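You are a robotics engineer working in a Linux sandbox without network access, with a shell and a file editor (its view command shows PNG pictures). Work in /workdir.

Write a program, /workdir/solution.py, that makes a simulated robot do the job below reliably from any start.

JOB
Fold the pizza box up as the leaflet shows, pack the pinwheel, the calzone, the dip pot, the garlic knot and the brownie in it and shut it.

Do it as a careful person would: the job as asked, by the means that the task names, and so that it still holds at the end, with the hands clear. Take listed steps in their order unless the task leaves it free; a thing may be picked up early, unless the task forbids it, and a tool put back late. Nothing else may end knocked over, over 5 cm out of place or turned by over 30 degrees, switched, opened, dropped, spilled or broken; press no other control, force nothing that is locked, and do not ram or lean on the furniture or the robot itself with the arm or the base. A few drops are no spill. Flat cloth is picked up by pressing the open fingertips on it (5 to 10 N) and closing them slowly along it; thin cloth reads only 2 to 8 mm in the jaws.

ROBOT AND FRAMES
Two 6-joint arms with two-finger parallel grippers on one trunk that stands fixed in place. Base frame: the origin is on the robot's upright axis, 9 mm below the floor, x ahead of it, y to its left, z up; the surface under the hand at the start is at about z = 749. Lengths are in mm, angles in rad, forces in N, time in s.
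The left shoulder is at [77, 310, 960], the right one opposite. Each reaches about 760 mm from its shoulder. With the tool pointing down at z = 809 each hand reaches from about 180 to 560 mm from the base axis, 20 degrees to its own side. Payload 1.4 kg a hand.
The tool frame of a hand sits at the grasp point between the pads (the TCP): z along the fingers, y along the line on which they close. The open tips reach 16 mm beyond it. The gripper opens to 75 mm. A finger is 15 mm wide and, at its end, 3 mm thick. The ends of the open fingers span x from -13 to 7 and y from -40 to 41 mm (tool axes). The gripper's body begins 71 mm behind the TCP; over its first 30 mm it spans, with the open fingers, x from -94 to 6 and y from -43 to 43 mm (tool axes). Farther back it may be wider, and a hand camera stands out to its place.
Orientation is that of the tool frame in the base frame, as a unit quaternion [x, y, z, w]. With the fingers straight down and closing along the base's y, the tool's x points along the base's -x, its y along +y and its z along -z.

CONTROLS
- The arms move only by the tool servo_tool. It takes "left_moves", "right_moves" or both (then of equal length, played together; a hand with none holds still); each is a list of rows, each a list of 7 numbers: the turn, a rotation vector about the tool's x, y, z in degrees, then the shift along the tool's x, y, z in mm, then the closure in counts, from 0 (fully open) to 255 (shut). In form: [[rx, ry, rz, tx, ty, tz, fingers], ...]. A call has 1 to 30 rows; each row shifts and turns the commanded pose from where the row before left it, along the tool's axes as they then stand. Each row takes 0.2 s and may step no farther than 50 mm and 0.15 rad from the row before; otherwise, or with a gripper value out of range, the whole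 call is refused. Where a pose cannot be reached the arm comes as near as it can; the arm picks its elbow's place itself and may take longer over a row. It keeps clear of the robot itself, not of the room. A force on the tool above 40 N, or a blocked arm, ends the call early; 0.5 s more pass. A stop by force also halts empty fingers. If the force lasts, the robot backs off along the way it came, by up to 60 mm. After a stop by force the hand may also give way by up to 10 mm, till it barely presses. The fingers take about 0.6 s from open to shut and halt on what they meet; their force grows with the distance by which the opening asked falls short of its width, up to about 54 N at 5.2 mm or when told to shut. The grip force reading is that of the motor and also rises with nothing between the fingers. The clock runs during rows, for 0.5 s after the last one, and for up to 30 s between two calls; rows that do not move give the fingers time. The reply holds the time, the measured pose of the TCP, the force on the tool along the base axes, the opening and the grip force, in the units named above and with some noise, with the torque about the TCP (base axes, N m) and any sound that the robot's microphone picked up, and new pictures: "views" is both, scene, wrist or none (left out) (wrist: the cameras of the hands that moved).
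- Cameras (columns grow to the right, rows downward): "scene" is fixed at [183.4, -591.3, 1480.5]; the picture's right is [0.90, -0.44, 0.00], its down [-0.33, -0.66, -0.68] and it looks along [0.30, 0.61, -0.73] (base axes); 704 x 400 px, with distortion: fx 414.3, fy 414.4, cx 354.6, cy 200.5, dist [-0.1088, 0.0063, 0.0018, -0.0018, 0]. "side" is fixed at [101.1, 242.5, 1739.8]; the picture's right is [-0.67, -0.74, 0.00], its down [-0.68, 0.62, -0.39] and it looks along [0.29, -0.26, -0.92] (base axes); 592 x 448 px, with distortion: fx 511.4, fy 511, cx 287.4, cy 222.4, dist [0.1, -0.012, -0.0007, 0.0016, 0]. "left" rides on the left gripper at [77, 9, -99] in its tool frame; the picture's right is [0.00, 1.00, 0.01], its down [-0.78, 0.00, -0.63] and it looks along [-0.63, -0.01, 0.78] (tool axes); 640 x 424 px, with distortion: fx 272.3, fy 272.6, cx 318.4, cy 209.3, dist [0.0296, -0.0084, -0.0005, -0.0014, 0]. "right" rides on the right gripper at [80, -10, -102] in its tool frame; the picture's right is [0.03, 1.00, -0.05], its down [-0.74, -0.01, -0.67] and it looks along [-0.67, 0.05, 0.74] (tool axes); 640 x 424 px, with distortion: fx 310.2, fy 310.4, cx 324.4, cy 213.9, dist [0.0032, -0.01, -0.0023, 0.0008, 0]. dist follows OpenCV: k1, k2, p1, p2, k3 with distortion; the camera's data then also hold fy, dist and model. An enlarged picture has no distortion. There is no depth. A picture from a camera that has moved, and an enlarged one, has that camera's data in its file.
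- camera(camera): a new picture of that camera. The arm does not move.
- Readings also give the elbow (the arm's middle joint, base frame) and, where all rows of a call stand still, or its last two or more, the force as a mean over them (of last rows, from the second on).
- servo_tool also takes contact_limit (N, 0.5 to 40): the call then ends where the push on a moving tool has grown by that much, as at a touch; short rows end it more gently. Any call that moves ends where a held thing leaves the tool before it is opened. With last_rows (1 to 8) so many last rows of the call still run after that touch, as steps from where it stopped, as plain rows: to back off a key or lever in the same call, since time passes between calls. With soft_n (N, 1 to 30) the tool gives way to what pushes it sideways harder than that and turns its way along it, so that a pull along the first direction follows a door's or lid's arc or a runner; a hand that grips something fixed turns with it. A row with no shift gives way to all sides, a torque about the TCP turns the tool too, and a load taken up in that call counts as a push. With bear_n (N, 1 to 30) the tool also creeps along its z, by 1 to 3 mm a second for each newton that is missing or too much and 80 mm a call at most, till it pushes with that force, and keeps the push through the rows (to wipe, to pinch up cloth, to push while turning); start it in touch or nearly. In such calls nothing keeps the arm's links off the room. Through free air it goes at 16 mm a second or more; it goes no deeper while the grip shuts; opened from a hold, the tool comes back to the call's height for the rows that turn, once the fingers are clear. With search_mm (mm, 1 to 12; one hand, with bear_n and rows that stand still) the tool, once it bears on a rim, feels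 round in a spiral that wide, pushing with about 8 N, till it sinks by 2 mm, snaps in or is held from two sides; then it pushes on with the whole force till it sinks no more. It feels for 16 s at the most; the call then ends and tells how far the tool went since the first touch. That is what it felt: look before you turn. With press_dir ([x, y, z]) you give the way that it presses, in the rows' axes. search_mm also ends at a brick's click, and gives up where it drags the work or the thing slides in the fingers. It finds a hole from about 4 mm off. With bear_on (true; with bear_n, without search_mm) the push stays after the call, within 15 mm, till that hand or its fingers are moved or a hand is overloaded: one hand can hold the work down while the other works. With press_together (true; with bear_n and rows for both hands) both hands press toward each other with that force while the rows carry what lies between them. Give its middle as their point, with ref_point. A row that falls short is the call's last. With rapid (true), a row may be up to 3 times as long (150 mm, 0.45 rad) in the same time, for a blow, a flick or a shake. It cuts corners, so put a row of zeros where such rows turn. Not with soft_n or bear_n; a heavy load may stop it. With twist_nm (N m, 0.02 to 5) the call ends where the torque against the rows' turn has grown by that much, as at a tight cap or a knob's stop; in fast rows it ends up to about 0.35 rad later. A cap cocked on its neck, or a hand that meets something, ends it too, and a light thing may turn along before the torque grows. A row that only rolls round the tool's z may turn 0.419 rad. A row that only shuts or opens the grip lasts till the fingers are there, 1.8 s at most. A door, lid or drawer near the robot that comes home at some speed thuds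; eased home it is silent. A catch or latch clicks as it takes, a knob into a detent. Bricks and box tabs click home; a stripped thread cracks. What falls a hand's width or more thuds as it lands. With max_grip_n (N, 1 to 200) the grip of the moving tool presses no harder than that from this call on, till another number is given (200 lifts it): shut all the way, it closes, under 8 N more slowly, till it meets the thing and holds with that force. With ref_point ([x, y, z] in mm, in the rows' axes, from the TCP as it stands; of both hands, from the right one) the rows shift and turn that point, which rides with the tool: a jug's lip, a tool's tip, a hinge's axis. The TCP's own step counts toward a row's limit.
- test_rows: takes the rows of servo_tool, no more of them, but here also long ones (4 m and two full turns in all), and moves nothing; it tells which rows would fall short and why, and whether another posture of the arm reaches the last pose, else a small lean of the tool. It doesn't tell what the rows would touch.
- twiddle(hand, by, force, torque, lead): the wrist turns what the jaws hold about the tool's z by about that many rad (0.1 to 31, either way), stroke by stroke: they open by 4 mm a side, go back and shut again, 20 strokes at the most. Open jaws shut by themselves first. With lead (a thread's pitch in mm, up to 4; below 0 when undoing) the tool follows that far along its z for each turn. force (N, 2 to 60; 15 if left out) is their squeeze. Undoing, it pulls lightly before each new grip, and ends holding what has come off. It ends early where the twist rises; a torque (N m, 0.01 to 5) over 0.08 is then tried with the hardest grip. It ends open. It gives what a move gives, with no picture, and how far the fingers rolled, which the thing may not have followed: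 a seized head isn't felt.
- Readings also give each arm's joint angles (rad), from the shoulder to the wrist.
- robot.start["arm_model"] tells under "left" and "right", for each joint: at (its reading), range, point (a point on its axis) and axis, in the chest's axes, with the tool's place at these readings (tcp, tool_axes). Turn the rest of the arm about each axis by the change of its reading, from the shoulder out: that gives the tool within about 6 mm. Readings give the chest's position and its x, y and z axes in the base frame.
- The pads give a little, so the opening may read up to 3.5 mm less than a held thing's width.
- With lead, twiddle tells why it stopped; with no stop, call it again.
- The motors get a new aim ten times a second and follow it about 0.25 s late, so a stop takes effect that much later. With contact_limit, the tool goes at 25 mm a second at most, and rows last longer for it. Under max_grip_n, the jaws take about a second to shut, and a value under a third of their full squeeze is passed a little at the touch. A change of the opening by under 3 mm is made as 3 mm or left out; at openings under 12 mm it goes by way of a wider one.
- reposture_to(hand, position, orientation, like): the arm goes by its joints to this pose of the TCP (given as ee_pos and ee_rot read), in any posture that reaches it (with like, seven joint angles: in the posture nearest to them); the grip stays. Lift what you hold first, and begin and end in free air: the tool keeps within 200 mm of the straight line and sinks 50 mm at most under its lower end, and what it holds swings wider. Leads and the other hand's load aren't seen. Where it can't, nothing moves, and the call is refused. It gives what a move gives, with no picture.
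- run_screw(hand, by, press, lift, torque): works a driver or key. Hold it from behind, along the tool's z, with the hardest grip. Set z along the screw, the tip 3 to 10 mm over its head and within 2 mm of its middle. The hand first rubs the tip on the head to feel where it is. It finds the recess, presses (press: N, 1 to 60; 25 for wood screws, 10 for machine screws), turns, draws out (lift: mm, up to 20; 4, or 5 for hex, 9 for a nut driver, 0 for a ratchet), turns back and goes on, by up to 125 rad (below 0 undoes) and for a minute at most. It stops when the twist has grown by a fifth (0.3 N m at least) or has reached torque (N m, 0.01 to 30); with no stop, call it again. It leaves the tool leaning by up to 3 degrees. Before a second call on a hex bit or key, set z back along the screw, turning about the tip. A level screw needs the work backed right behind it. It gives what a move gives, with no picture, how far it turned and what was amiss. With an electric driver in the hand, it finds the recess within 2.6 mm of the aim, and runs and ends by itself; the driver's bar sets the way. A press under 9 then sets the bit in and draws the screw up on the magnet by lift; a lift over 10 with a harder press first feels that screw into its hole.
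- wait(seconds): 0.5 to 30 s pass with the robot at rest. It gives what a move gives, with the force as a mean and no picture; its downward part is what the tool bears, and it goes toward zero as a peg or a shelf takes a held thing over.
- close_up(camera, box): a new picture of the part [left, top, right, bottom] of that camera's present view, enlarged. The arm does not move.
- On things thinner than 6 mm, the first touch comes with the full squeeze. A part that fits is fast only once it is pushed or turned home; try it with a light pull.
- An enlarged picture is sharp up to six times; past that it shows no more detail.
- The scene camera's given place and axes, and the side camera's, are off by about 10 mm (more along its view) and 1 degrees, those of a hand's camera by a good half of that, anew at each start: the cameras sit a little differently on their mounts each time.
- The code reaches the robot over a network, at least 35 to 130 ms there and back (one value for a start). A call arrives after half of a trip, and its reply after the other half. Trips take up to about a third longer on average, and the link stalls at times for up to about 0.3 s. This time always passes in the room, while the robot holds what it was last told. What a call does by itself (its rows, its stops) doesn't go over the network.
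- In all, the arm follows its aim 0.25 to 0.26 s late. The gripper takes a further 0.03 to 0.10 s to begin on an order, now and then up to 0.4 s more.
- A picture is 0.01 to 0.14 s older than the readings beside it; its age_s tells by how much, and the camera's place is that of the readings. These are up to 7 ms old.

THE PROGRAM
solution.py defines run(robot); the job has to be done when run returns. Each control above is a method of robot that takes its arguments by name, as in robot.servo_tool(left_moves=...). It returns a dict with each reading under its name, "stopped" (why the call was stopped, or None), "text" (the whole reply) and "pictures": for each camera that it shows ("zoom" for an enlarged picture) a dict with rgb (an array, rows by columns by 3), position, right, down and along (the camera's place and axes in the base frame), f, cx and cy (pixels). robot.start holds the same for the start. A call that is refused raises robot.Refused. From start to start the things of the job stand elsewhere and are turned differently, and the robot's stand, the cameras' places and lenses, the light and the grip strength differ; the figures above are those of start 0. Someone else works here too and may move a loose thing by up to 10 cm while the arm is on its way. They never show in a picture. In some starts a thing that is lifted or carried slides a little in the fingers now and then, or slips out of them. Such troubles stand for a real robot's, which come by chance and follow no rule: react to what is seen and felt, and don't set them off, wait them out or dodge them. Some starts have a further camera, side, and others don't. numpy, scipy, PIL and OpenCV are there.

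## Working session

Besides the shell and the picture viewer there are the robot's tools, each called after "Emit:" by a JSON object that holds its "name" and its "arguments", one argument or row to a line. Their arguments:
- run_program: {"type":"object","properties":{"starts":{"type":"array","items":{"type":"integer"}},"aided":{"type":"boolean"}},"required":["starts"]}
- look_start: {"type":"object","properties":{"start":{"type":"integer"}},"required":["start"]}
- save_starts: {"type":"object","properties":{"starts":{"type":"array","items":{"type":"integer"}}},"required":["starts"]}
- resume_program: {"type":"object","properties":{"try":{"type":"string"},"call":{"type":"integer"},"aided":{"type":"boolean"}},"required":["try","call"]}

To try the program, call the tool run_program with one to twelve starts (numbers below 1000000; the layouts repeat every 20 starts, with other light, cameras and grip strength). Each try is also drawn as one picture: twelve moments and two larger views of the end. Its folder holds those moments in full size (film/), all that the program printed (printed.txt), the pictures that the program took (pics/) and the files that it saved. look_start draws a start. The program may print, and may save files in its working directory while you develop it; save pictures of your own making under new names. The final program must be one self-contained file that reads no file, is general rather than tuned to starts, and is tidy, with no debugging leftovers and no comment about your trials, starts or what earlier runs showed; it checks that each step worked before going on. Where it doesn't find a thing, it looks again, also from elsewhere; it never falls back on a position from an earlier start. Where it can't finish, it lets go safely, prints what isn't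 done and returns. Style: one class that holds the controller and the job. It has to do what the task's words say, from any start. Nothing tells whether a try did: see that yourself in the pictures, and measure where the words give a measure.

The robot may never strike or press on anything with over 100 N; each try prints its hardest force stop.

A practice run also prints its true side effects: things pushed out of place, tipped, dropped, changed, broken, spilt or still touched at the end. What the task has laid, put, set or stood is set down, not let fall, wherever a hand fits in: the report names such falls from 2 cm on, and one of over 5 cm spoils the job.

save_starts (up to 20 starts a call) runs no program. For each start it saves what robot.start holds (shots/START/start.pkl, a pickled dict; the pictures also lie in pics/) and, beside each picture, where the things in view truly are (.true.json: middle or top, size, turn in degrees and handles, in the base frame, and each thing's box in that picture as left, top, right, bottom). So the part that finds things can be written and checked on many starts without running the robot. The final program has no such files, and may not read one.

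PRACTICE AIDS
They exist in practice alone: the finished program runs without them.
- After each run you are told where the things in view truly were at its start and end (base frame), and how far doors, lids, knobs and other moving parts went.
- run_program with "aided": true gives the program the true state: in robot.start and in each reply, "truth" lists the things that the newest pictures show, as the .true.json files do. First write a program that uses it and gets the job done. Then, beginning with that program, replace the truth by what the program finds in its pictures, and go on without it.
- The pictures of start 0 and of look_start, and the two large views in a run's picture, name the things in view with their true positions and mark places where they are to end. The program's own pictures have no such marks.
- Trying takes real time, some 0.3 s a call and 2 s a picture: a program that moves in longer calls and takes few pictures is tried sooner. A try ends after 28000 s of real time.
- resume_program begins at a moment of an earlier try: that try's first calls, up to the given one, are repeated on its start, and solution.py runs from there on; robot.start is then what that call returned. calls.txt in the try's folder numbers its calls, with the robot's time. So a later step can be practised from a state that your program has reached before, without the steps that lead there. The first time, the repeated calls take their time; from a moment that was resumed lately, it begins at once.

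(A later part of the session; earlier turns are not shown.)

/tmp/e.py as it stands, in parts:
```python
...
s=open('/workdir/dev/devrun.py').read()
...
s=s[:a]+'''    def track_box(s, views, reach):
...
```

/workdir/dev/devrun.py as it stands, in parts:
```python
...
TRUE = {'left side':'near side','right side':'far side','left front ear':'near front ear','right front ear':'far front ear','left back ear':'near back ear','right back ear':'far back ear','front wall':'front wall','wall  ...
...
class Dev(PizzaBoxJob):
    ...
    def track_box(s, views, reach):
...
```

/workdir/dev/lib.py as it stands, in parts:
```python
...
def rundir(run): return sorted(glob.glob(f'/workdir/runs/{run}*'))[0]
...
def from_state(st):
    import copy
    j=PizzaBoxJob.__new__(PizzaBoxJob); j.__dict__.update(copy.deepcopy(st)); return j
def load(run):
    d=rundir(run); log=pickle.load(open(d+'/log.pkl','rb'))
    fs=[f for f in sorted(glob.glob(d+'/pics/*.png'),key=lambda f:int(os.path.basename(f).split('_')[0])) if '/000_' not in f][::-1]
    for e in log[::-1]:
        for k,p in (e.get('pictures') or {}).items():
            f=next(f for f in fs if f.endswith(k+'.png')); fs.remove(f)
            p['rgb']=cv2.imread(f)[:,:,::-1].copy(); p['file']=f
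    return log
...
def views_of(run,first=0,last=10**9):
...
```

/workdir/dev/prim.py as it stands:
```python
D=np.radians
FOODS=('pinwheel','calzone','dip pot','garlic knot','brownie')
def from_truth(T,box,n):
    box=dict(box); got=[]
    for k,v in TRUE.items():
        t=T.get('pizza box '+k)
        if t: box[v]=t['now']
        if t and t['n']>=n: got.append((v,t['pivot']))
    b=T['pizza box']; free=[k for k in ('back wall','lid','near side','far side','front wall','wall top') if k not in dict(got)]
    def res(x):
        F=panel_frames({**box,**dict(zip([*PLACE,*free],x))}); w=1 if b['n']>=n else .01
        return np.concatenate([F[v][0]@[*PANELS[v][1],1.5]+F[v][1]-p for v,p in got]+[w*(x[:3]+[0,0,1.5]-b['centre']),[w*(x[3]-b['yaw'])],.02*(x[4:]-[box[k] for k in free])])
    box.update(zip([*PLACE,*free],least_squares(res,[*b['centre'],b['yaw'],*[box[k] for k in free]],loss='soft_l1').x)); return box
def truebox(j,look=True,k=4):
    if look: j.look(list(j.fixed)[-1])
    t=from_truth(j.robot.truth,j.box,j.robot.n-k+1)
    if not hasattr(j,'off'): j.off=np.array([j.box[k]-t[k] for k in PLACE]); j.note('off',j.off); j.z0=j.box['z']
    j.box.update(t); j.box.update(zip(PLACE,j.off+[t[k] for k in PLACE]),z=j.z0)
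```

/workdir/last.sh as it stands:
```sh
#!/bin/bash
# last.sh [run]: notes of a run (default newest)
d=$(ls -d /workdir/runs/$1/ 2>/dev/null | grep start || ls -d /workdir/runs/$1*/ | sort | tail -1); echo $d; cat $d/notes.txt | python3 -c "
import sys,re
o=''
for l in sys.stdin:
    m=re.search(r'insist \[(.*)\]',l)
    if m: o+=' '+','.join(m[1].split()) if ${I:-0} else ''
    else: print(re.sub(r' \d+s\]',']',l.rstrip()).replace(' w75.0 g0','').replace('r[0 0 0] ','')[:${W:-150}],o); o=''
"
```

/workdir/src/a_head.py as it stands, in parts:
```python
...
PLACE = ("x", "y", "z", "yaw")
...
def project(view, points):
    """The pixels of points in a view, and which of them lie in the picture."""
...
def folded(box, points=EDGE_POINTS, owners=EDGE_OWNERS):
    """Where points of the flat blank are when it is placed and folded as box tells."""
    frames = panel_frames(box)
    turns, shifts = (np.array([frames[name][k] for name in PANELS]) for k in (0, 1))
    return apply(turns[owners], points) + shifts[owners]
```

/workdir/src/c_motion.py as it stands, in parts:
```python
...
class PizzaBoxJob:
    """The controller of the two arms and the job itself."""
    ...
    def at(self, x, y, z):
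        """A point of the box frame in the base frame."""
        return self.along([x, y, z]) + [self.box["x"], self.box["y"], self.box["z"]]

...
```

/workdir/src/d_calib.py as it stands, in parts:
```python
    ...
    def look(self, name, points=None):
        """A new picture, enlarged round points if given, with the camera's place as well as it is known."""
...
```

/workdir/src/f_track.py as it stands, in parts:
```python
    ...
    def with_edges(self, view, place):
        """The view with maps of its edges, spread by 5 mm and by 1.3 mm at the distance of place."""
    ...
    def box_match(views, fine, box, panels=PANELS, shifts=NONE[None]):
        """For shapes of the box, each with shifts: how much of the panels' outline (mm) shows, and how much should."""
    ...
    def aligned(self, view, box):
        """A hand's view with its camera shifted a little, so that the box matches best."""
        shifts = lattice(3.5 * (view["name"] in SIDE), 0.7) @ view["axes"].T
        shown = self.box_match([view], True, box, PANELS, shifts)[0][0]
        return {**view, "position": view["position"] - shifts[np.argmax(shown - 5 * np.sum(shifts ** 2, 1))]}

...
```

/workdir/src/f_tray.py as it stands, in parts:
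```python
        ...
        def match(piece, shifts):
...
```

```bash
cd /workdir && cat > dev/trk.py <<'E'
"""trk.py TAG EVERY RUN...: repeat the recorded observations with the present code (env K, NOSIDE)."""
import os; os.environ['OMP_NUM_THREADS']=os.environ['OPENBLAS_NUM_THREADS']='1'
exec(open('/workdir/dev/lib.py').read())
exec(open('/workdir/dev/devrun.py').read().split('def strip')[0]); exec(open('/workdir/dev/prim.py').read())
cv2.setNumThreads(1); PizzaBoxJob.note=lambda s,*a:None
if os.environ.get('P'): exec(open(os.environ['P']).read())
def one(d):
    L=pickle.load(open(d+'/log.pkl','rb'))
    fs=[f for f in sorted(glob.glob(d+'/pics/*.png'),key=lambda f:int(os.path.basename(f).split('_')[0])) if '/000_' not in f][::-1]
    for e in L[::-1]:
        for k,p in (e.get('pictures') or {}).items():
            f=next(f for f in fs if f.endswith(k+'.png')); fs.remove(f); p['file']=f
    lines=open(d+'/notes.txt').readlines(); N=[]; skip=False
    for l in lines:
        if '] seen' in l:
            n=int(re.match(r'\[(\d+)',l)[1])
            if not N or not(skip and n-last<13): N.append(n)
            last=n; skip=False
        if 'unclear' in l: skip=True
    out=[]; ev=int(sys.argv[2])
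    for n in N[::1 if d.endswith('40') else ev][:34]:
        P=[e for e in L if e.get('pictures') and e['n']<=n]; j=from_state(P[-1]['state']); P=P[-2-len(j.fixed):]; views=[]
        for e in P:
            jj=from_state(e['state']); k,p=next(iter(e['pictures'].items())); p={**p,'rgb':cv2.imread(p['file'])[:,:,::-1].copy()}
            name=k if k!='zoom' else min(j.fixed,key=lambda c:np.linalg.norm(j.fixed[c]['position']-p['position']))
            class R:
                def camera(s,camera): return {'pictures':{camera:p}}
            jj.robot=R()
            if name!='side' or not os.environ.get('NOSIDE'): views.append(jj.look(name))
        T={}
        for e in L:
            if e['n']<=n:
                for t in e.get('truth') or []: T[t['name']]={**t,'n':e['n']}
        t=from_truth(T,j.box,n-3); un=j.track_box(views,42)
        err={v:j.box[v]-t[v] for k,v in TRUE.items() if T.get('pizza box '+k,{'n':0})['n']>=n-3 and not(t['lid']>80 and v not in('lid','back wall'))}
        out.append((d[-2:],n,err,np.array([j.box[k]-t[k] for k in PLACE])-j.off,un))
    return out
if __name__=='__main__':
    from multiprocessing import Pool
    ds=[d for d in sorted(sum([glob.glob('/workdir/runs/'+a+'*') for a in sys.argv[3:]],[])) if os.path.exists(d+'/log.pkl')]
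    R=sum(Pool(2).map(one,ds,1),[]); pickle.dump(R,open('/tmp/trk_%s.pkl'%sys.argv[1],'wb'))
    for nm,S in (('40',[r for r in R if r[0]=='40']),('rest',[r for r in R if r[0]!='40'])):
        if not S: continue
        E=np.abs([v for r in S for v in r[2].values()])
        print(sys.argv[1],nm,'obs',len(S),'wrong obs',sum(any(abs(v)>6 for v in r[2].values()) for r in S),'panels>6: %d >3: %d mean %.2f'%((E>6).sum(),(E>3).sum(),E.clip(0,6).mean()),'pose %.2f'%np.mean([np.linalg.norm(r[3][:2]) for r in S]),'unclear',sum(bool(r[4]) for r in S))
E
cat > dev/pk.py <<'E'
_old=PizzaBoxJob.with_edges
def we(self,view,place):
    c=np.float32(view['rgb']); w=np.float32(self.white[view['name']]); c=c*(w.min()/w)
    v=np.clip(c.min(2)-float(os.environ['K'])*np.maximum(cv2.GaussianBlur(c[...,0]-c[...,2],(0,0),0.8),0),0,None)
    return {**_old(self,{**view,'rgb':v[...,None]},place),'rgb':view['rgb']}
PizzaBoxJob.with_edges=we
E
time python3 dev/trk.py base 4 073; P=dev/pk.py K=0.6 python3 dev/trk.py k6 4 073
```

```text
base 40 obs 34 wrong obs 13 panels>6: 28 >3: 48 mean 1.46 pose 0.95 unclear 9
base rest obs 86 wrong obs 3 panels>6: 4 >3: 26 mean 0.92 pose 1.30 unclear 2
k6 40 obs 34 wrong obs 13 panels>6: 27 >3: 42 mean 1.39 pose 0.78 unclear 8
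k6 rest obs 86 wrong obs 3 panels>6: 4 >3: 24 mean 0.96 pose 1.27 unclear 1
real	2m47.185s
user	5m4.457s
sys	0m19.256s
```

```bash
cd /workdir && cat > dev/trkv.py <<'E'
import pickle,sys
for t in sys.argv[1:]:
    print(t,*['%s@%d %s%s;'%(r[0],r[1],','.join('%s%+.0f'%(''.join(w[0] for w in k.split()) if ' ' in k else k,v) for k,v in r[2].items() if abs(v)>6),'?'*bool(r[4])) for r in pickle.load(open('/tmp/trk_%s.pkl'%t,'rb')) if any(abs(v)>6 for v in r[2].values())])
E
python3 dev/trkv.py base k6; W=125 ./last.sh 073_start40 2>/dev/null | grep -E "WRONG" | head -12;  W=125 ./last.sh 073_start40 2>/dev/null | awk -F'[][]' '($2>=2408&&$2<=2451)' | tail -9
```

```text
base 40@210 nfe+18?; 40@646 fw+90; 40@755 fw+90,wt+81,iw+98; 40@862 fw+26,wt+69,iw+62?; 40@915 fw-14,wt-14,iw+50?; 40@972 fw-26,wt-13,iw+50?; 40@1148 fw+42,wt+80,iw+97; 40@1255 nfe-134,wt+62,iw+60?; 40@1308 nfe-76,iw+55?; 40@1361 fw-25,wt-15,iw+53?; 40@1483 fw+10; 40@1588 flap+9?; 40@1781 lid+8; 43@140 wt+6; 52@1085 flap+9; 53@159 nfe-12,wt+22?;
k6 40@210 nfe+10; 40@755 fw+24,wt+75,iw+60?; 40@862 fw+25,wt+74,iw+58?; 40@915 fw-14,wt-14,iw+49?; 40@972 fw-24,wt-14,iw+50?; 40@1148 fw+42,wt+80,iw+97; 40@1255 nfe-134,wt+66,iw+59?; 40@1308 iw+55?; 40@1361 fw-39,iw+53?; 40@1483 flap-14; 40@1588 lid-11,flap+10; 40@1781 lid+6; 40@1845 lid+7; 43@140 wt+7; 52@1085 flap+6; 53@159 nfe-11,wt+21;
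[210] seen [0.8 0.6 0.1] WRONG nfe=2(-15) | 
[646] seen [-1.2 -0.3 -0.1] WRONG front=90(-0) | 
[755] seen [-0.7  0.1 -0.1] WRONG front=90(0)  WRONG wt=81(-0)  WRONG iw=98(-0) | 
[862] seen [-0.5 -0.1 -0.1] WRONG front=26(0)  WRONG wt=69(-0)  WRONG iw=62(-0) | 
[870] seen [-0.6 -0.1 -0.1] WRONG front=27(0)  WRONG wt=72(-0)  WRONG iw=60(-0) | 
[878] seen [-0.3 -0.1 -0. ] WRONG front=28(0) | 
[915] seen [-0.   0.1  0.2] WRONG front=30(44)  WRONG wt=-13(1)  WRONG iw=51(1) | 
[923] seen [-0.1 -0.   0.1] WRONG front=22(44)  WRONG wt=-13(1)  WRONG iw=51(1) | 
[931] seen [-0.1  0.1  0.2] WRONG front=22(44)  WRONG wt=-13(1)  WRONG iw=51(1) | 
[972] seen [-0.1  0.4  0.1] WRONG front=22(48)  WRONG wt=-11(1)  WRONG iw=51(1) | 
[980] seen [-0.1  0.3  0.1] WRONG front=24(48)  WRONG wt=-13(1)  WRONG iw=51(1) | 
[988] seen [0.1 0.6 0.1] WRONG front=90(48)  WRONG wt=81(1)  WRONG iw=98(1) | 
[2431] R [-1 -103 22] e[-1 -5 0] r[-1 0 0] w8.8 g54 | wt=82 iw=98 Y=-132 
[2433] R [4 -99 95] e[4 -1 -2] r[0 -1 0] w39.5 g0 | iw=97 
[2441]   fits [[145, 31], [105, 31]] 
[2441] seen [-2.3  4.1  0.2] | lid=7 
[2441]   unclear [base] 
[2451]   fits [[702, 34], [766, 34]] 
[2451] seen [-1.8  0.7  0.2] | 
[2451] AGAIN back wall 3.33 100.0 
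[2451] margins [-35.1, 19.3] 
```

```bash
cd /workdir && cat > dev/ov.py <<'E'
"""ov.py RUN n: overlay of the tracked box on the views of an observation."""
exec(open('/workdir/dev/lib.py').read())
exec(open('/workdir/dev/devrun.py').read().split('def strip')[0]); exec(open('/workdir/dev/prim.py').read())
if os.environ.get('P'): exec(open(os.environ['P']).read())
n=int(sys.argv[2]); V=views_of(sys.argv[1],n-3,n); j=V[-1]['job']; T={}
for e in pickle.load(open(rundir(sys.argv[1])+'/log.pkl','rb')):
    if e['n']<=n:
        for t in e.get('truth') or []: T[t['name']]={**t,'n':e['n']}
t=from_truth(T,j.box,n-3); K=('back wall','lid','flap','near wing','far wing','front wall')
print('prior',[round(j.box[k]) for k in K],j.white); print(j.track_box(V,42)); print('seen',[round(j.box[k]) for k in K],'true',[round(t[k]) for k in K])
t.update(zip(PLACE,j.off+[t[k] for k in PLACE])); t['z']=j.box['z']; ims=[]
for v in V:
    w=j.with_edges(v,j.at(0,50,20)); im=v['rgb'][...,::-1].copy(); e=np.linalg.norm(w['edges'][1][...,:2],axis=2)
    im2=np.uint8(np.dstack([e*255]*3).clip(0,255))
    print(v['name'],[int(x.item()) for b in (j.box,t) for x in j.box_match([j.aligned(w,b)],True,b)])
    for b,c in((j.box,(0,0,255)),(t,(255,0,0))):
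        px,ok=project(v,folded(b)[::3])
        for p in px[ok]: cv2.circle(im,tuple(np.int32(np.round(p)).tolist()),1,c,-1)
    ims.append(cv2.resize(np.vstack([im,im2]),(480,640)))
cv2.imwrite('/tmp/m.png',np.hstack(ims))
E
P=dev/pk.py K=0.6 python3 dev/ov.py 073_start40 2341;python3 dev/ov.py 073_start40 2341; W=125 ./last.sh 073_start40 2>/dev/null | awk -F'[][]' '($2>=2320&&$2<=2349)'
```

```text
prior [5, 10, 45, 93, 89, 90] {'scene': array([210., 212., 202.]), 'right': array([229., 228., 224.]), 'left': array([217., 233., 245.]), 'side': array([203., 215., 224.])}
  fits [(268, 38)]
['near back ear']
seen [10, 3, 42, 92, 89, 90] true [6, 8, 73, 89, 90, 90]
scene [1006, 1841, 271, 1985]
side [238, 1376, 816, 1361]
prior [5, 10, 45, 93, 89, 90] {'scene': array([210., 212., 202.]), 'right': array([229., 228., 224.]), 'left': array([217., 233., 245.]), 'side': array([203., 215., 224.])}
  fits [(181, 35)]
['base']
seen [5, 10, 45, 93, 89, 90] true [6, 8, 73, 89, 90, 90]
scene [495, 1921, 227, 1985]
side [421, 1396, 657, 1361]
[2325]   at place [1.7 0.3 1.3] 36.0 
[2339]   fits [[449, 36]] 
[2339] seen [-0.6 -0.1  0.4] | 
[2349]   food 8 
[2349] MARK to shut 
[2349] MARK far back ear 
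[2349] first near back ear 82.5 159 
[2349] margins [25] 
```

View /tmp/m.png

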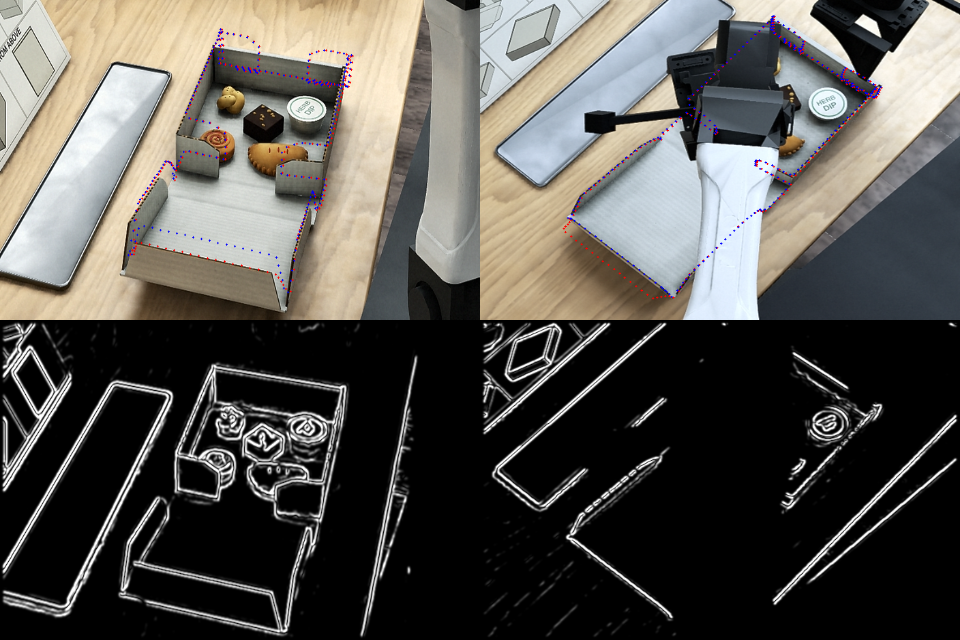

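```bash
cd /workdir; sed -n '35,248p' src/d_calib.py; for d in runs/07[03]*; do echo -n "${d: -2}:" $(head -3 $d/notes.txt | grep -E "scene|side" | cut -d' ' -f3-5) "; "; done
```

```text
    def find_blank(self, views, table):
        """Set the box's pose to where the outline of the flat blank fits the views best."""
        cell = 4.0
        xs, ys = np.arange(-150, 950, cell), np.arange(-800, 900, cell)
        grid = np.stack([*np.meshgrid(xs, ys, indexing="ij"), np.full((len(xs), len(ys)), table)], -1)
        best = (-np.inf, None)
        for view in views:
            pixels, inside = project(view, grid)
            plan = np.log(sample(view["rgb"].min(2).astype(np.float32), pixels) + 40)
            plan = cv2.GaussianBlur(plan, (0, 0), 1.2)
            slope = np.stack(np.gradient(plan), -1)
            slope = np.float32(slope / (np.linalg.norm(slope, axis=-1, keepdims=True) + 0.02) * inside[..., None])
            for yaw in np.arange(-60, 60.1, 1.5):
                r = rz(yaw)[:2, :2]
                cells = np.round(EDGE_POINTS[:, :2] @ r.T / cell).astype(int)
                low = cells.min(0)
                pattern = np.zeros((*(cells.max(0) - low + 1), 2), np.float32)
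                np.add.at(pattern, tuple((cells - low).T), -EDGE_NORMALS[:, :2] @ r.T)
                _, score, _, (j, i) = cv2.minMaxLoc(cv2.matchTemplate(slope, pattern, cv2.TM_CCORR))
                if score > best[0]:
                    best = (score, {"x": xs[i - low[0]], "y": ys[j - low[1]], "z": table - CARD, "yaw": yaw})
        self.box.update(best[1])
        return best[0] / len(EDGE_POINTS)

    def fit_camera(self, view, doubt):
        """The camera's pose in the box frame from the flat blank's outline; doubt is in degrees."""
        turn = self.along(np.eye(3))
        first = turn.T @ (view["position"] - self.at(0, 0, 0))
        hidden = behind_balls(view["position"], folded(self.box), view["arms"]) & (view["name"] in self.fixed)
        view = {**view, "position": first, "axes": turn.T @ view["axes"]}
        light = view["rgb"].min(2).astype(np.float32)
        pixels, inside = project(view, EDGE_POINTS - 12 * EDGE_NORMALS)
        if inside.sum() < 60:
            return None
        white = np.percentile(sample(light, pixels[inside]), 75)
        dark = cv2.morphologyEx(np.uint8(view["rgb"].max(2) < 0.3 * white), cv2.MORPH_OPEN, np.ones((9, 9)))
        free = 1 - cv2.dilate(dark, np.ones((9, 9)))
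        soft = cv2.GaussianBlur(np.clip(light / white, 0.5, 0.9), (0, 0), 2.5)
        scale = 0.015 * np.linalg.norm(EDGE_POINTS - first, axis=1, keepdims=True)
        pairs = np.stack([EDGE_POINTS - scale * EDGE_NORMALS, EDGE_POINTS + scale * EDGE_NORMALS])[:, ::3]

        def contrast(axes):
            pixels, inside = project({**view, "axes": axes}, pairs)
            values = sample(soft, pixels)
            return np.sum(np.clip(values[0] - values[1], -0.15, 0.15) * inside.all(0) * sample(free, pixels[1], 0))

        steps = np.radians(np.linspace(-doubt, doubt, int(doubt / 1.2) * 2 + 1))
        view["axes"] = max((view["axes"] @ turned([a, b, c]) for a in steps for b in steps
                            for c in 0.7 * steps[::2]), key=contrast)
        light = cv2.GaussianBlur(light, (0, 0), 0.7)

        def shifted(x):
            return {**view, "position": view["position"] + x[:3], "axes": view["axes"] @ turned(x[3:] / 200)}

        for reach in (14, 10, 7, 4, 3, 2, 2)[0 if doubt > 4 else 2:]:
            pixels, inside = project(view, EDGE_POINTS)
            along = unit(project(view, EDGE_POINTS + 0.5 * np.cross(UP, EDGE_NORMALS))[0] - pixels)
            normals = along[:, ::-1] * [-1, 1]
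            offsets, strength = self.strongest_edge(light, pixels, normals, reach)
            found = pixels + normals * offsets[:, None]
            inside &= (sample(free, found, 0) > 0) & ~hidden
            use = inside & (strength > 0.03 * white)
            if use.sum() < 60:
                return None

            def misfit(x):
                miss = np.sum((project(shifted(x), EDGE_POINTS[use])[0] - found[use]) * normals[use], 1)
                return np.r_[miss, (view["position"] + x[:3] - first) / 30]

            fit = least_squares(misfit, np.zeros(6), loss="cauchy", f_scale=reach / 5)
            view = shifted(fit.x)
        share = np.sum(np.abs(fit.fun[:-3]) < 0.8) / inside.sum()
        if share < 0.6:
            return None
        spread = np.linalg.inv(fit.jac.T @ fit.jac / 0.6 ** 2 + 1e-4 * np.eye(6)) + 0.3 ** 2 * np.eye(6)
        return {**view, "weight": np.linalg.inv(np.linalg.cholesky(spread)), "white": white, "share": share}

    @staticmethod
    def strongest_edge(image, pixels, normals, reach):
        """How far along each normal the image darkens most steeply, and by how much."""
        steps = np.arange(-reach - 1, reach + 1.01, 0.5)
        profiles = sample(image, pixels[:, None] + normals[:, None] * steps[:, None], 3)
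        drops = profiles[:, :-2] - profiles[:, 2:]
        best, rows = drops[:, 1:-1].argmax(1) + 1, np.arange(len(pixels))
        before, peak, after = drops[rows, best - 1], drops[rows, best], drops[rows, best + 1]
        fine = np.clip(0.25 * (before - after) / np.minimum(before - 2 * peak + after, -1e-6), -0.5, 0.5)
        return steps[best + 1] + fine, peak * (peak >= np.maximum(before, after))

    def find_fingertips(self, hand, view):
        """The pixels of those open fingertips that show against a bright ground."""
        lens, aim = self.mount[hand]
        guesses, _ = project({**view, "position": lens, "axes": aim}, TIP_CORNERS - TIP)
        roots, _ = project({**view, "position": lens, "axes": aim}, [[0, -47, -45], [0, 47, -45]])
        light = cv2.resize(view["rgb"].max(2).astype(np.float32), None, fx=3, fy=3, interpolation=cv2.INTER_CUBIC)
        tips = []
        for index, (guess, root) in enumerate(zip(np.int32(guesses * 3), np.int32(roots * 3))):
            left, top = guess[0] - 180, max(guess[1] - 180, 0)
            window = light[top:root[1], left:left + 360]
            black = np.percentile(window, 4)
            _, labels, stats, _ = cv2.connectedComponentsWithStats(np.uint8(window < 0.55 * black + 0.45 * view["white"]))
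            if len(stats) < 2:
                continue
            ys, xs = np.nonzero(labels == 1 + stats[1:, 4].argmax())
            if ys.min() > 10 and np.ptp(xs[ys < ys.min() + 45]) < 75:
                tips.append((index, (np.array([left + xs[ys < ys.min() + 5].mean() + 0.5, top + ys.min()])) / 3 - 0.5))
        return tips

    def calibration_poses(self, hand, view, count):
        """Varied poses above the blank from which the hand's camera sees much of its outline."""
        random, options = np.random.default_rng(0), []
        for _ in range(3000):
            tip = self.at(*random.uniform([-140, -200, 60], [140, 300, 150]))
            axes = facing(*random.uniform([0, -35], [360, 10])) @ rx(random.uniform(-35, 35))
            q = self.motor_angles(hand, tip, axes)
            lens, aim = self.camera_pose(hand, tip, axes, self.errors[hand])
            if slack(q) < 0.1 or q[2] < 0.7 or min(lens[0], (tip + axes @ [-95, 0, -90])[0], tip[0] - 30) < 210:
                continue
            pixels, inside = project({**view, "position": lens, "axes": aim}, self.along(EDGE_POINTS.T).T + self.at(0, 0, 0))
            if np.sum(inside & (pixels[:, 1] < 290)) > 230 and self.surroundings(hand, tip, axes, OPEN) > 25:
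                options.append((q, tip, axes))
        angles = np.array([option[0] for option in options])
        scaled = angles / angles.std(0)
        chosen = [int(np.argmin(np.linalg.norm(scaled - scaled.mean(0), axis=1)))]
        while len(chosen) < count:
            chosen.append(int(np.argmax(np.linalg.norm(scaled[:, None] - scaled[chosen], axis=2).min(1))))
        return [options[k][1:] for k in sorted(chosen, key=lambda k: angles[k, 5] * SIDE[hand])]

    def survey(self, hand):
        """Look at the flat blank from many poses; note what each tells about the arm."""
        shots, tips, lags = [], [], []
        self.opening[hand] = OPEN
        for tip, axes in self.calibration_poses(hand, self.look(hand), 12):
            before = self.joints(hand)
            self.swing({hand: (tip, axes)}, rest=2)
            q = self.joints(hand)
            lags.append((q - before, self.lag(hand), gravity_torques(hand, q)))
            shot = self.fit_camera(self.look(hand), 9)
            if shot:
                shots.append({**shot, "q": q, "lag": np.clip(self.lag(hand) / (0.5 * FRICTION), -1, 1)})
                tips += self.find_fingertips(hand, shot)
        self.park(hand)
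        moved, lag, load = np.array(lags).transpose(1, 2, 0)
        for j in range(6):
            way = np.sign(moved[j]) * (0.3 + 0.075 * np.abs(load[j]) if j == 1 else 1)
            use = np.abs(moved[j]) > 0.03
            rows = np.r_[np.c_[way, np.ones(len(way))][use], [[1, 0], [0, 1.5]]]
            fit = np.linalg.lstsq(rows, np.r_[-lag[j][use], FRICTION[j], 0], rcond=None)[0]
            self.friction[hand][j], self.bias[hand][j] = fit
        return shots, {k: np.median([p for i, p in tips if i == k], 0) for k in {i for i, _ in tips}}

    def adjust(self, shots, tips, fixed):
        """Fit the errors of both arms and the blank's pose to all that the cameras saw."""
        stacks = {hand: {key: np.array([shot[key] for shot in shots[hand]])
                         for key in ("q", "lag", "weight", "position", "axes")} for hand in SIDE}

        def miss(shot, position, axes, x):
            return np.concatenate([(position - x[:3]) @ rz(x[3]) - shot["position"],
                                   200 * turn_of(np.swapaxes(shot["axes"], -1, -2) @ rz(-x[3]) @ axes)], -1)

        def arm_misfit(hand, x, vector):
            errors, stack = unpack_errors(vector), stacks[hand]
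            poses = self.camera_pose(hand, *true_pose(hand, stack["q"], errors, stack["lag"]), errors)
            misses = apply(stack["weight"], miss(stack, *poses, x))
            misses /= (1 + np.sum(misses ** 2, 1, keepdims=True) / 16) ** 0.3
            middle = np.array([350.0, 200 * SIDE[hand], 850.0])
            drift = true_pose(hand, inverse(hand, middle, DOWN), errors)[0] - middle
            lens, aim = self.camera_pose(hand, TIP, np.eye(3), errors)
            pixels, _ = project({**shots[hand][0], "position": lens, "axes": aim}, TIP_CORNERS)
            return np.concatenate([vector, misses.ravel(), drift / 5,
                                   *((pixels[k] - seen) / 0.7 for k, seen in tips[hand].items())])

        def misfit(x):
            parts = [arm_misfit(hand, x, vector) for hand, vector in zip(SIDE, x[4:].reshape(2, -1))]
            for name, shot in fixed.items():
                parts.append(miss(shot, self.fixed[name]["position"], self.fixed[name]["axes"], x) / [12, 12, 12, 3, 3, 3])
            return np.concatenate(parts)

        fit = least_squares(misfit, np.r_[[self.box[k] for k in PLACE], np.zeros(2 * ERROR_COUNT)], max_nfev=15)
        self.box.update(zip(PLACE, fit.x))
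        self.errors = dict(zip(SIDE, map(unpack_errors, fit.x[4:].reshape(2, -1))))
        for name, shot in fixed.items():
            self.fixed[name].update(position=self.at(*shot["position"]), axes=self.along(shot["axes"]))
        return float(np.sqrt(np.mean(fit.fun ** 2)))

    def sight_blank(self):
        """Find the blank with the fixed cameras; gives their poses in its frame."""
        shots, places = {}, []
        for name in self.fixed:
            view = self.look(name)
            self.find_blank([view], 745.0)
            if shot := self.fit_camera(view, 3):
                turn = view["axes"] @ shot["axes"].T
                yaw = np.degrees(np.arctan2(turn[1, 0], turn[0, 0]))
                places.append([*(view["position"] - turn @ shot["position"]), yaw])
                close = self.look(name, EDGE_POINTS @ turn.T + places[-1][:3])
                close.update(position=self.at(*shot["position"]), axes=self.along(shot["axes"]))
                fine = self.fit_camera(close, 0) or shot
                shots[name] = {**shot, "position": fine["position"], "axes": fine["axes"]}
                self.note(name, shot["share"], fine["share"], fine["position"] - shot["position"])
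        if not shots:
            raise Trouble("the flat blank is not in view")
        self.box.update(zip(PLACE, np.mean(places, 0)))
        return shots

    def calibrate(self):
        """Find the blank and use it to measure how the arms and cameras truly stand."""
        self.park(*SIDE)
        fixed, shots, tips = self.sight_blank(), {}, {}
        for hand in SIDE:
            shots[hand], tips[hand] = self.survey(hand)
            self.note(hand, len(shots[hand]), tips[hand], np.degrees(self.friction[hand]), np.degrees(self.bias[hand]))
        rms = self.adjust(shots, tips, fixed)
        self.note("adjusted", rms, [self.box[k] for k in PLACE])
        self.keep("cal", (shots, tips, fixed))
21: scene 0.96 0.99 side 0.98 1.00 ; 25: scene 0.99 0.99 side 1.00 1.00 ; 27: scene 1.00 1.00 side 0.99 1.00 ; 28: scene 0.97 0.95 side 0.98 0.98 ; 29: scene 0.99 1.00 side 0.98 0.99 ; 31: scene 0.98 1.00 side 1.00 1.00 ; 34: scene 0.92 0.93 side 0.93 0.92 ; 35: scene 0.99 0.99 side 1.00 1.00 ; 36: scene 0.96 1.00 side 1.00 0.99 ; 37: scene 1.00 1.00 side 1.00 1.00 ; 38: scene 0.93 0.95 side 1.00 1.00 ; 39: scene 0.95 0.99 side 1.00 1.00 ; 40: side 0.98 0.98 ; 41: scene 1.00 1.00 side 1.00 1.00 ; 42: scene 0.98 0.99 side 1.00 1.00 ; 43: scene 0.97 1.00 side 1.00 1.00 ; 44: scene 0.98 1.00 side 1.00 1.00 ; 46: scene 1.00 1.00 side 1.00 1.00 ; 50: scene 1.00 1.00 side 1.00 1.00 ; 51: scene 0.97 1.00 side 0.99 1.00 ; 52: scene 0.88 0.99 side 1.00 1.00 ; 53: scene 0.93 0.93 side 1.00 1.00 ; 57: scene 0.96 0.99 side 0.99 1.00 ; 59: scene 0.80 0.80 side 0.99 1.00 ; 
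```

```bash
cd /workdir && wc -l src/*.py && ls -d */ && ls tries 2>/dev/null | tail -15; cat build.py; cat last.sh; cat dev/ed.py; cat dev/lib.py
```

```text
   477 src/a_head.py
   276 src/b_routines.py
   292 src/c_motion.py
   248 src/d_calib.py
   130 src/e_vision.py
   124 src/f_track.py
    86 src/f_tray.py
   445 src/g_job.py
  2078 total
dev/
old/
pics/
runs/
sets/
shots/
src/
start0/
"""build.py EXP [RUN MARK]: dev build.  build.py final: the final program."""
import sys,glob,pickle,base64,zlib,re
src=''.join(open(f).read() for f in sorted(glob.glob('/workdir/src/*.py')))
if sys.argv[1]=='final':
    src=''.join(l for l in src.splitlines(True) if not re.match(r'\s*self\.(note|keep|mark|tr|shot)\(',l))
else:
    st=''
    if len(sys.argv)>2:
        d=sorted(glob.glob(f'/workdir/runs/{sys.argv[2]}*'))[0]; k=[e['state'] for e in pickle.load(open(d+'/log.pkl','rb')) if e['n']==int(sys.argv[3])][0] if sys.argv[3].isdigit() else pickle.load(open(d+'/kept.pkl','rb'))['mark '+sys.argv[3]]
        print('resume',d.split('/')[-1],'call',k['n']); st=base64.b64encode(zlib.compress(pickle.dumps(k))).decode()
    src+=f'\nSTATE={st!r}\n'+open('/workdir/dev/devrun.py').read()+open('/workdir/dev/prim.py').read()+open(f'/workdir/dev/{sys.argv[1]}.py').read()
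compile(src,'solution.py','exec'); open('/workdir/solution.py','w').write(src)
#!/bin/bash
# last.sh [run]: notes of a run (default newest)
d=$(ls -d /workdir/runs/$1/ 2>/dev/null | grep start || ls -d /workdir/runs/$1*/ | sort | tail -1); echo $d; cat $d/notes.txt | python3 -c "
import sys,re
o=''
for l in sys.stdin:
    m=re.search(r'insist \[(.*)\]',l)
    if m: o+=' '+','.join(m[1].split()) if ${I:-0} else ''
    else: print(re.sub(r' \d+s\]',']',l.rstrip()).replace(' w75.0 g0','').replace('r[0 0 0] ','')[:${W:-150}],o); o=''
"
import glob
def sub(old,new,count=1):
    fs=[f for f in sorted(glob.glob('/workdir/src/*.py')) if old in open(f).read()]
    assert len(fs)==1,(old,fs); s=open(fs[0]).read(); assert count==0 or s.count(old)==count,(old,s.count(old)); open(fs[0],'w').write(s.replace(old,new))
def cut(a,b,new):
    fs=[f for f in sorted(glob.glob('/workdir/src/*.py')) if a in open(f).read()]
    assert len(fs)==1,(a,fs); s=open(fs[0]).read(); i=s.index(a); k=s.index(b,i+1) if b else len(s); open(fs[0],'w').write(s[:i]+new+s[k:])
import glob,pickle,json,os,sys
exec(''.join(open(f).read() for f in sorted(glob.glob('/workdir/src/*.py'))))
np.set_printoptions(precision=2,suppress=True,linewidth=200)
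PizzaBoxJob.note=lambda s,*a:print(*a)
PizzaBoxJob.keep=PizzaBoxJob.mark=PizzaBoxJob.tr=lambda s,*a,**k:None
class Fake:
    def __init__(s,st): s.start=st
def from_start(n): return PizzaBoxJob(Fake(pickle.load(open(f'/workdir/shots/{n}/start.pkl','rb'))))
def true_start(n):
    return {t['name']:t for f in glob.glob(f'/workdir/shots/{n}/pics/*.true.json') for t in json.load(open(f))['things']}
def rundir(run): return sorted(glob.glob(f'/workdir/runs/{run}*'))[0]
def kept(run): return pickle.load(open(rundir(run)+'/kept.pkl','rb'))
def from_state(st):
    import copy
    j=PizzaBoxJob.__new__(PizzaBoxJob); j.__dict__.update(copy.deepcopy(st)); return j
def load(run):
    d=rundir(run); log=pickle.load(open(d+'/log.pkl','rb'))
    fs=[f for f in sorted(glob.glob(d+'/pics/*.png'),key=lambda f:int(os.path.basename(f).split('_')[0])) if '/000_' not in f][::-1]
    for e in log[::-1]:
        for k,p in (e.get('pictures') or {}).items():
            f=next(f for f in fs if f.endswith(k+'.png')); fs.remove(f)
            p['rgb']=cv2.imread(f)[:,:,::-1].copy(); p['file']=f
    return log
D=np.radians
def views_of(run,first=0,last=10**9):
    out=[]
    for e in load(run):
        if e.get('pictures') and first<=e['n']<=last:
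            j=from_state(e['state']); k,p=next(iter(e['pictures'].items()))
            name=k if k!='zoom' else min(j.fixed,key=lambda c:np.linalg.norm(j.fixed[c]['position']-p['position']))
            class R:
                def camera(s,camera): return {'pictures':{camera:p}}
            j.robot=R(); out.append({**j.look(name),'n':e['n'],'truth':e.get('truth'),'job':j,'zoom':k=='zoom'})
    return out
CALS='057_start1 056_start2 057_start3 054_start5 056_start8 057_start10 057_start12 056_start15 057_start16'.split()
def from_cal(run):
    j=from_state(kept(run)['mark cal']); j.blocks['trunk']=TRUNK
    if 'food' not in j.blocks: m,a,h=j.blocks['tray']; j.blocks.update(tray=(m,a,h-[0,0,16]),food=(m,a,h-[10,10,0]))
    return j
```

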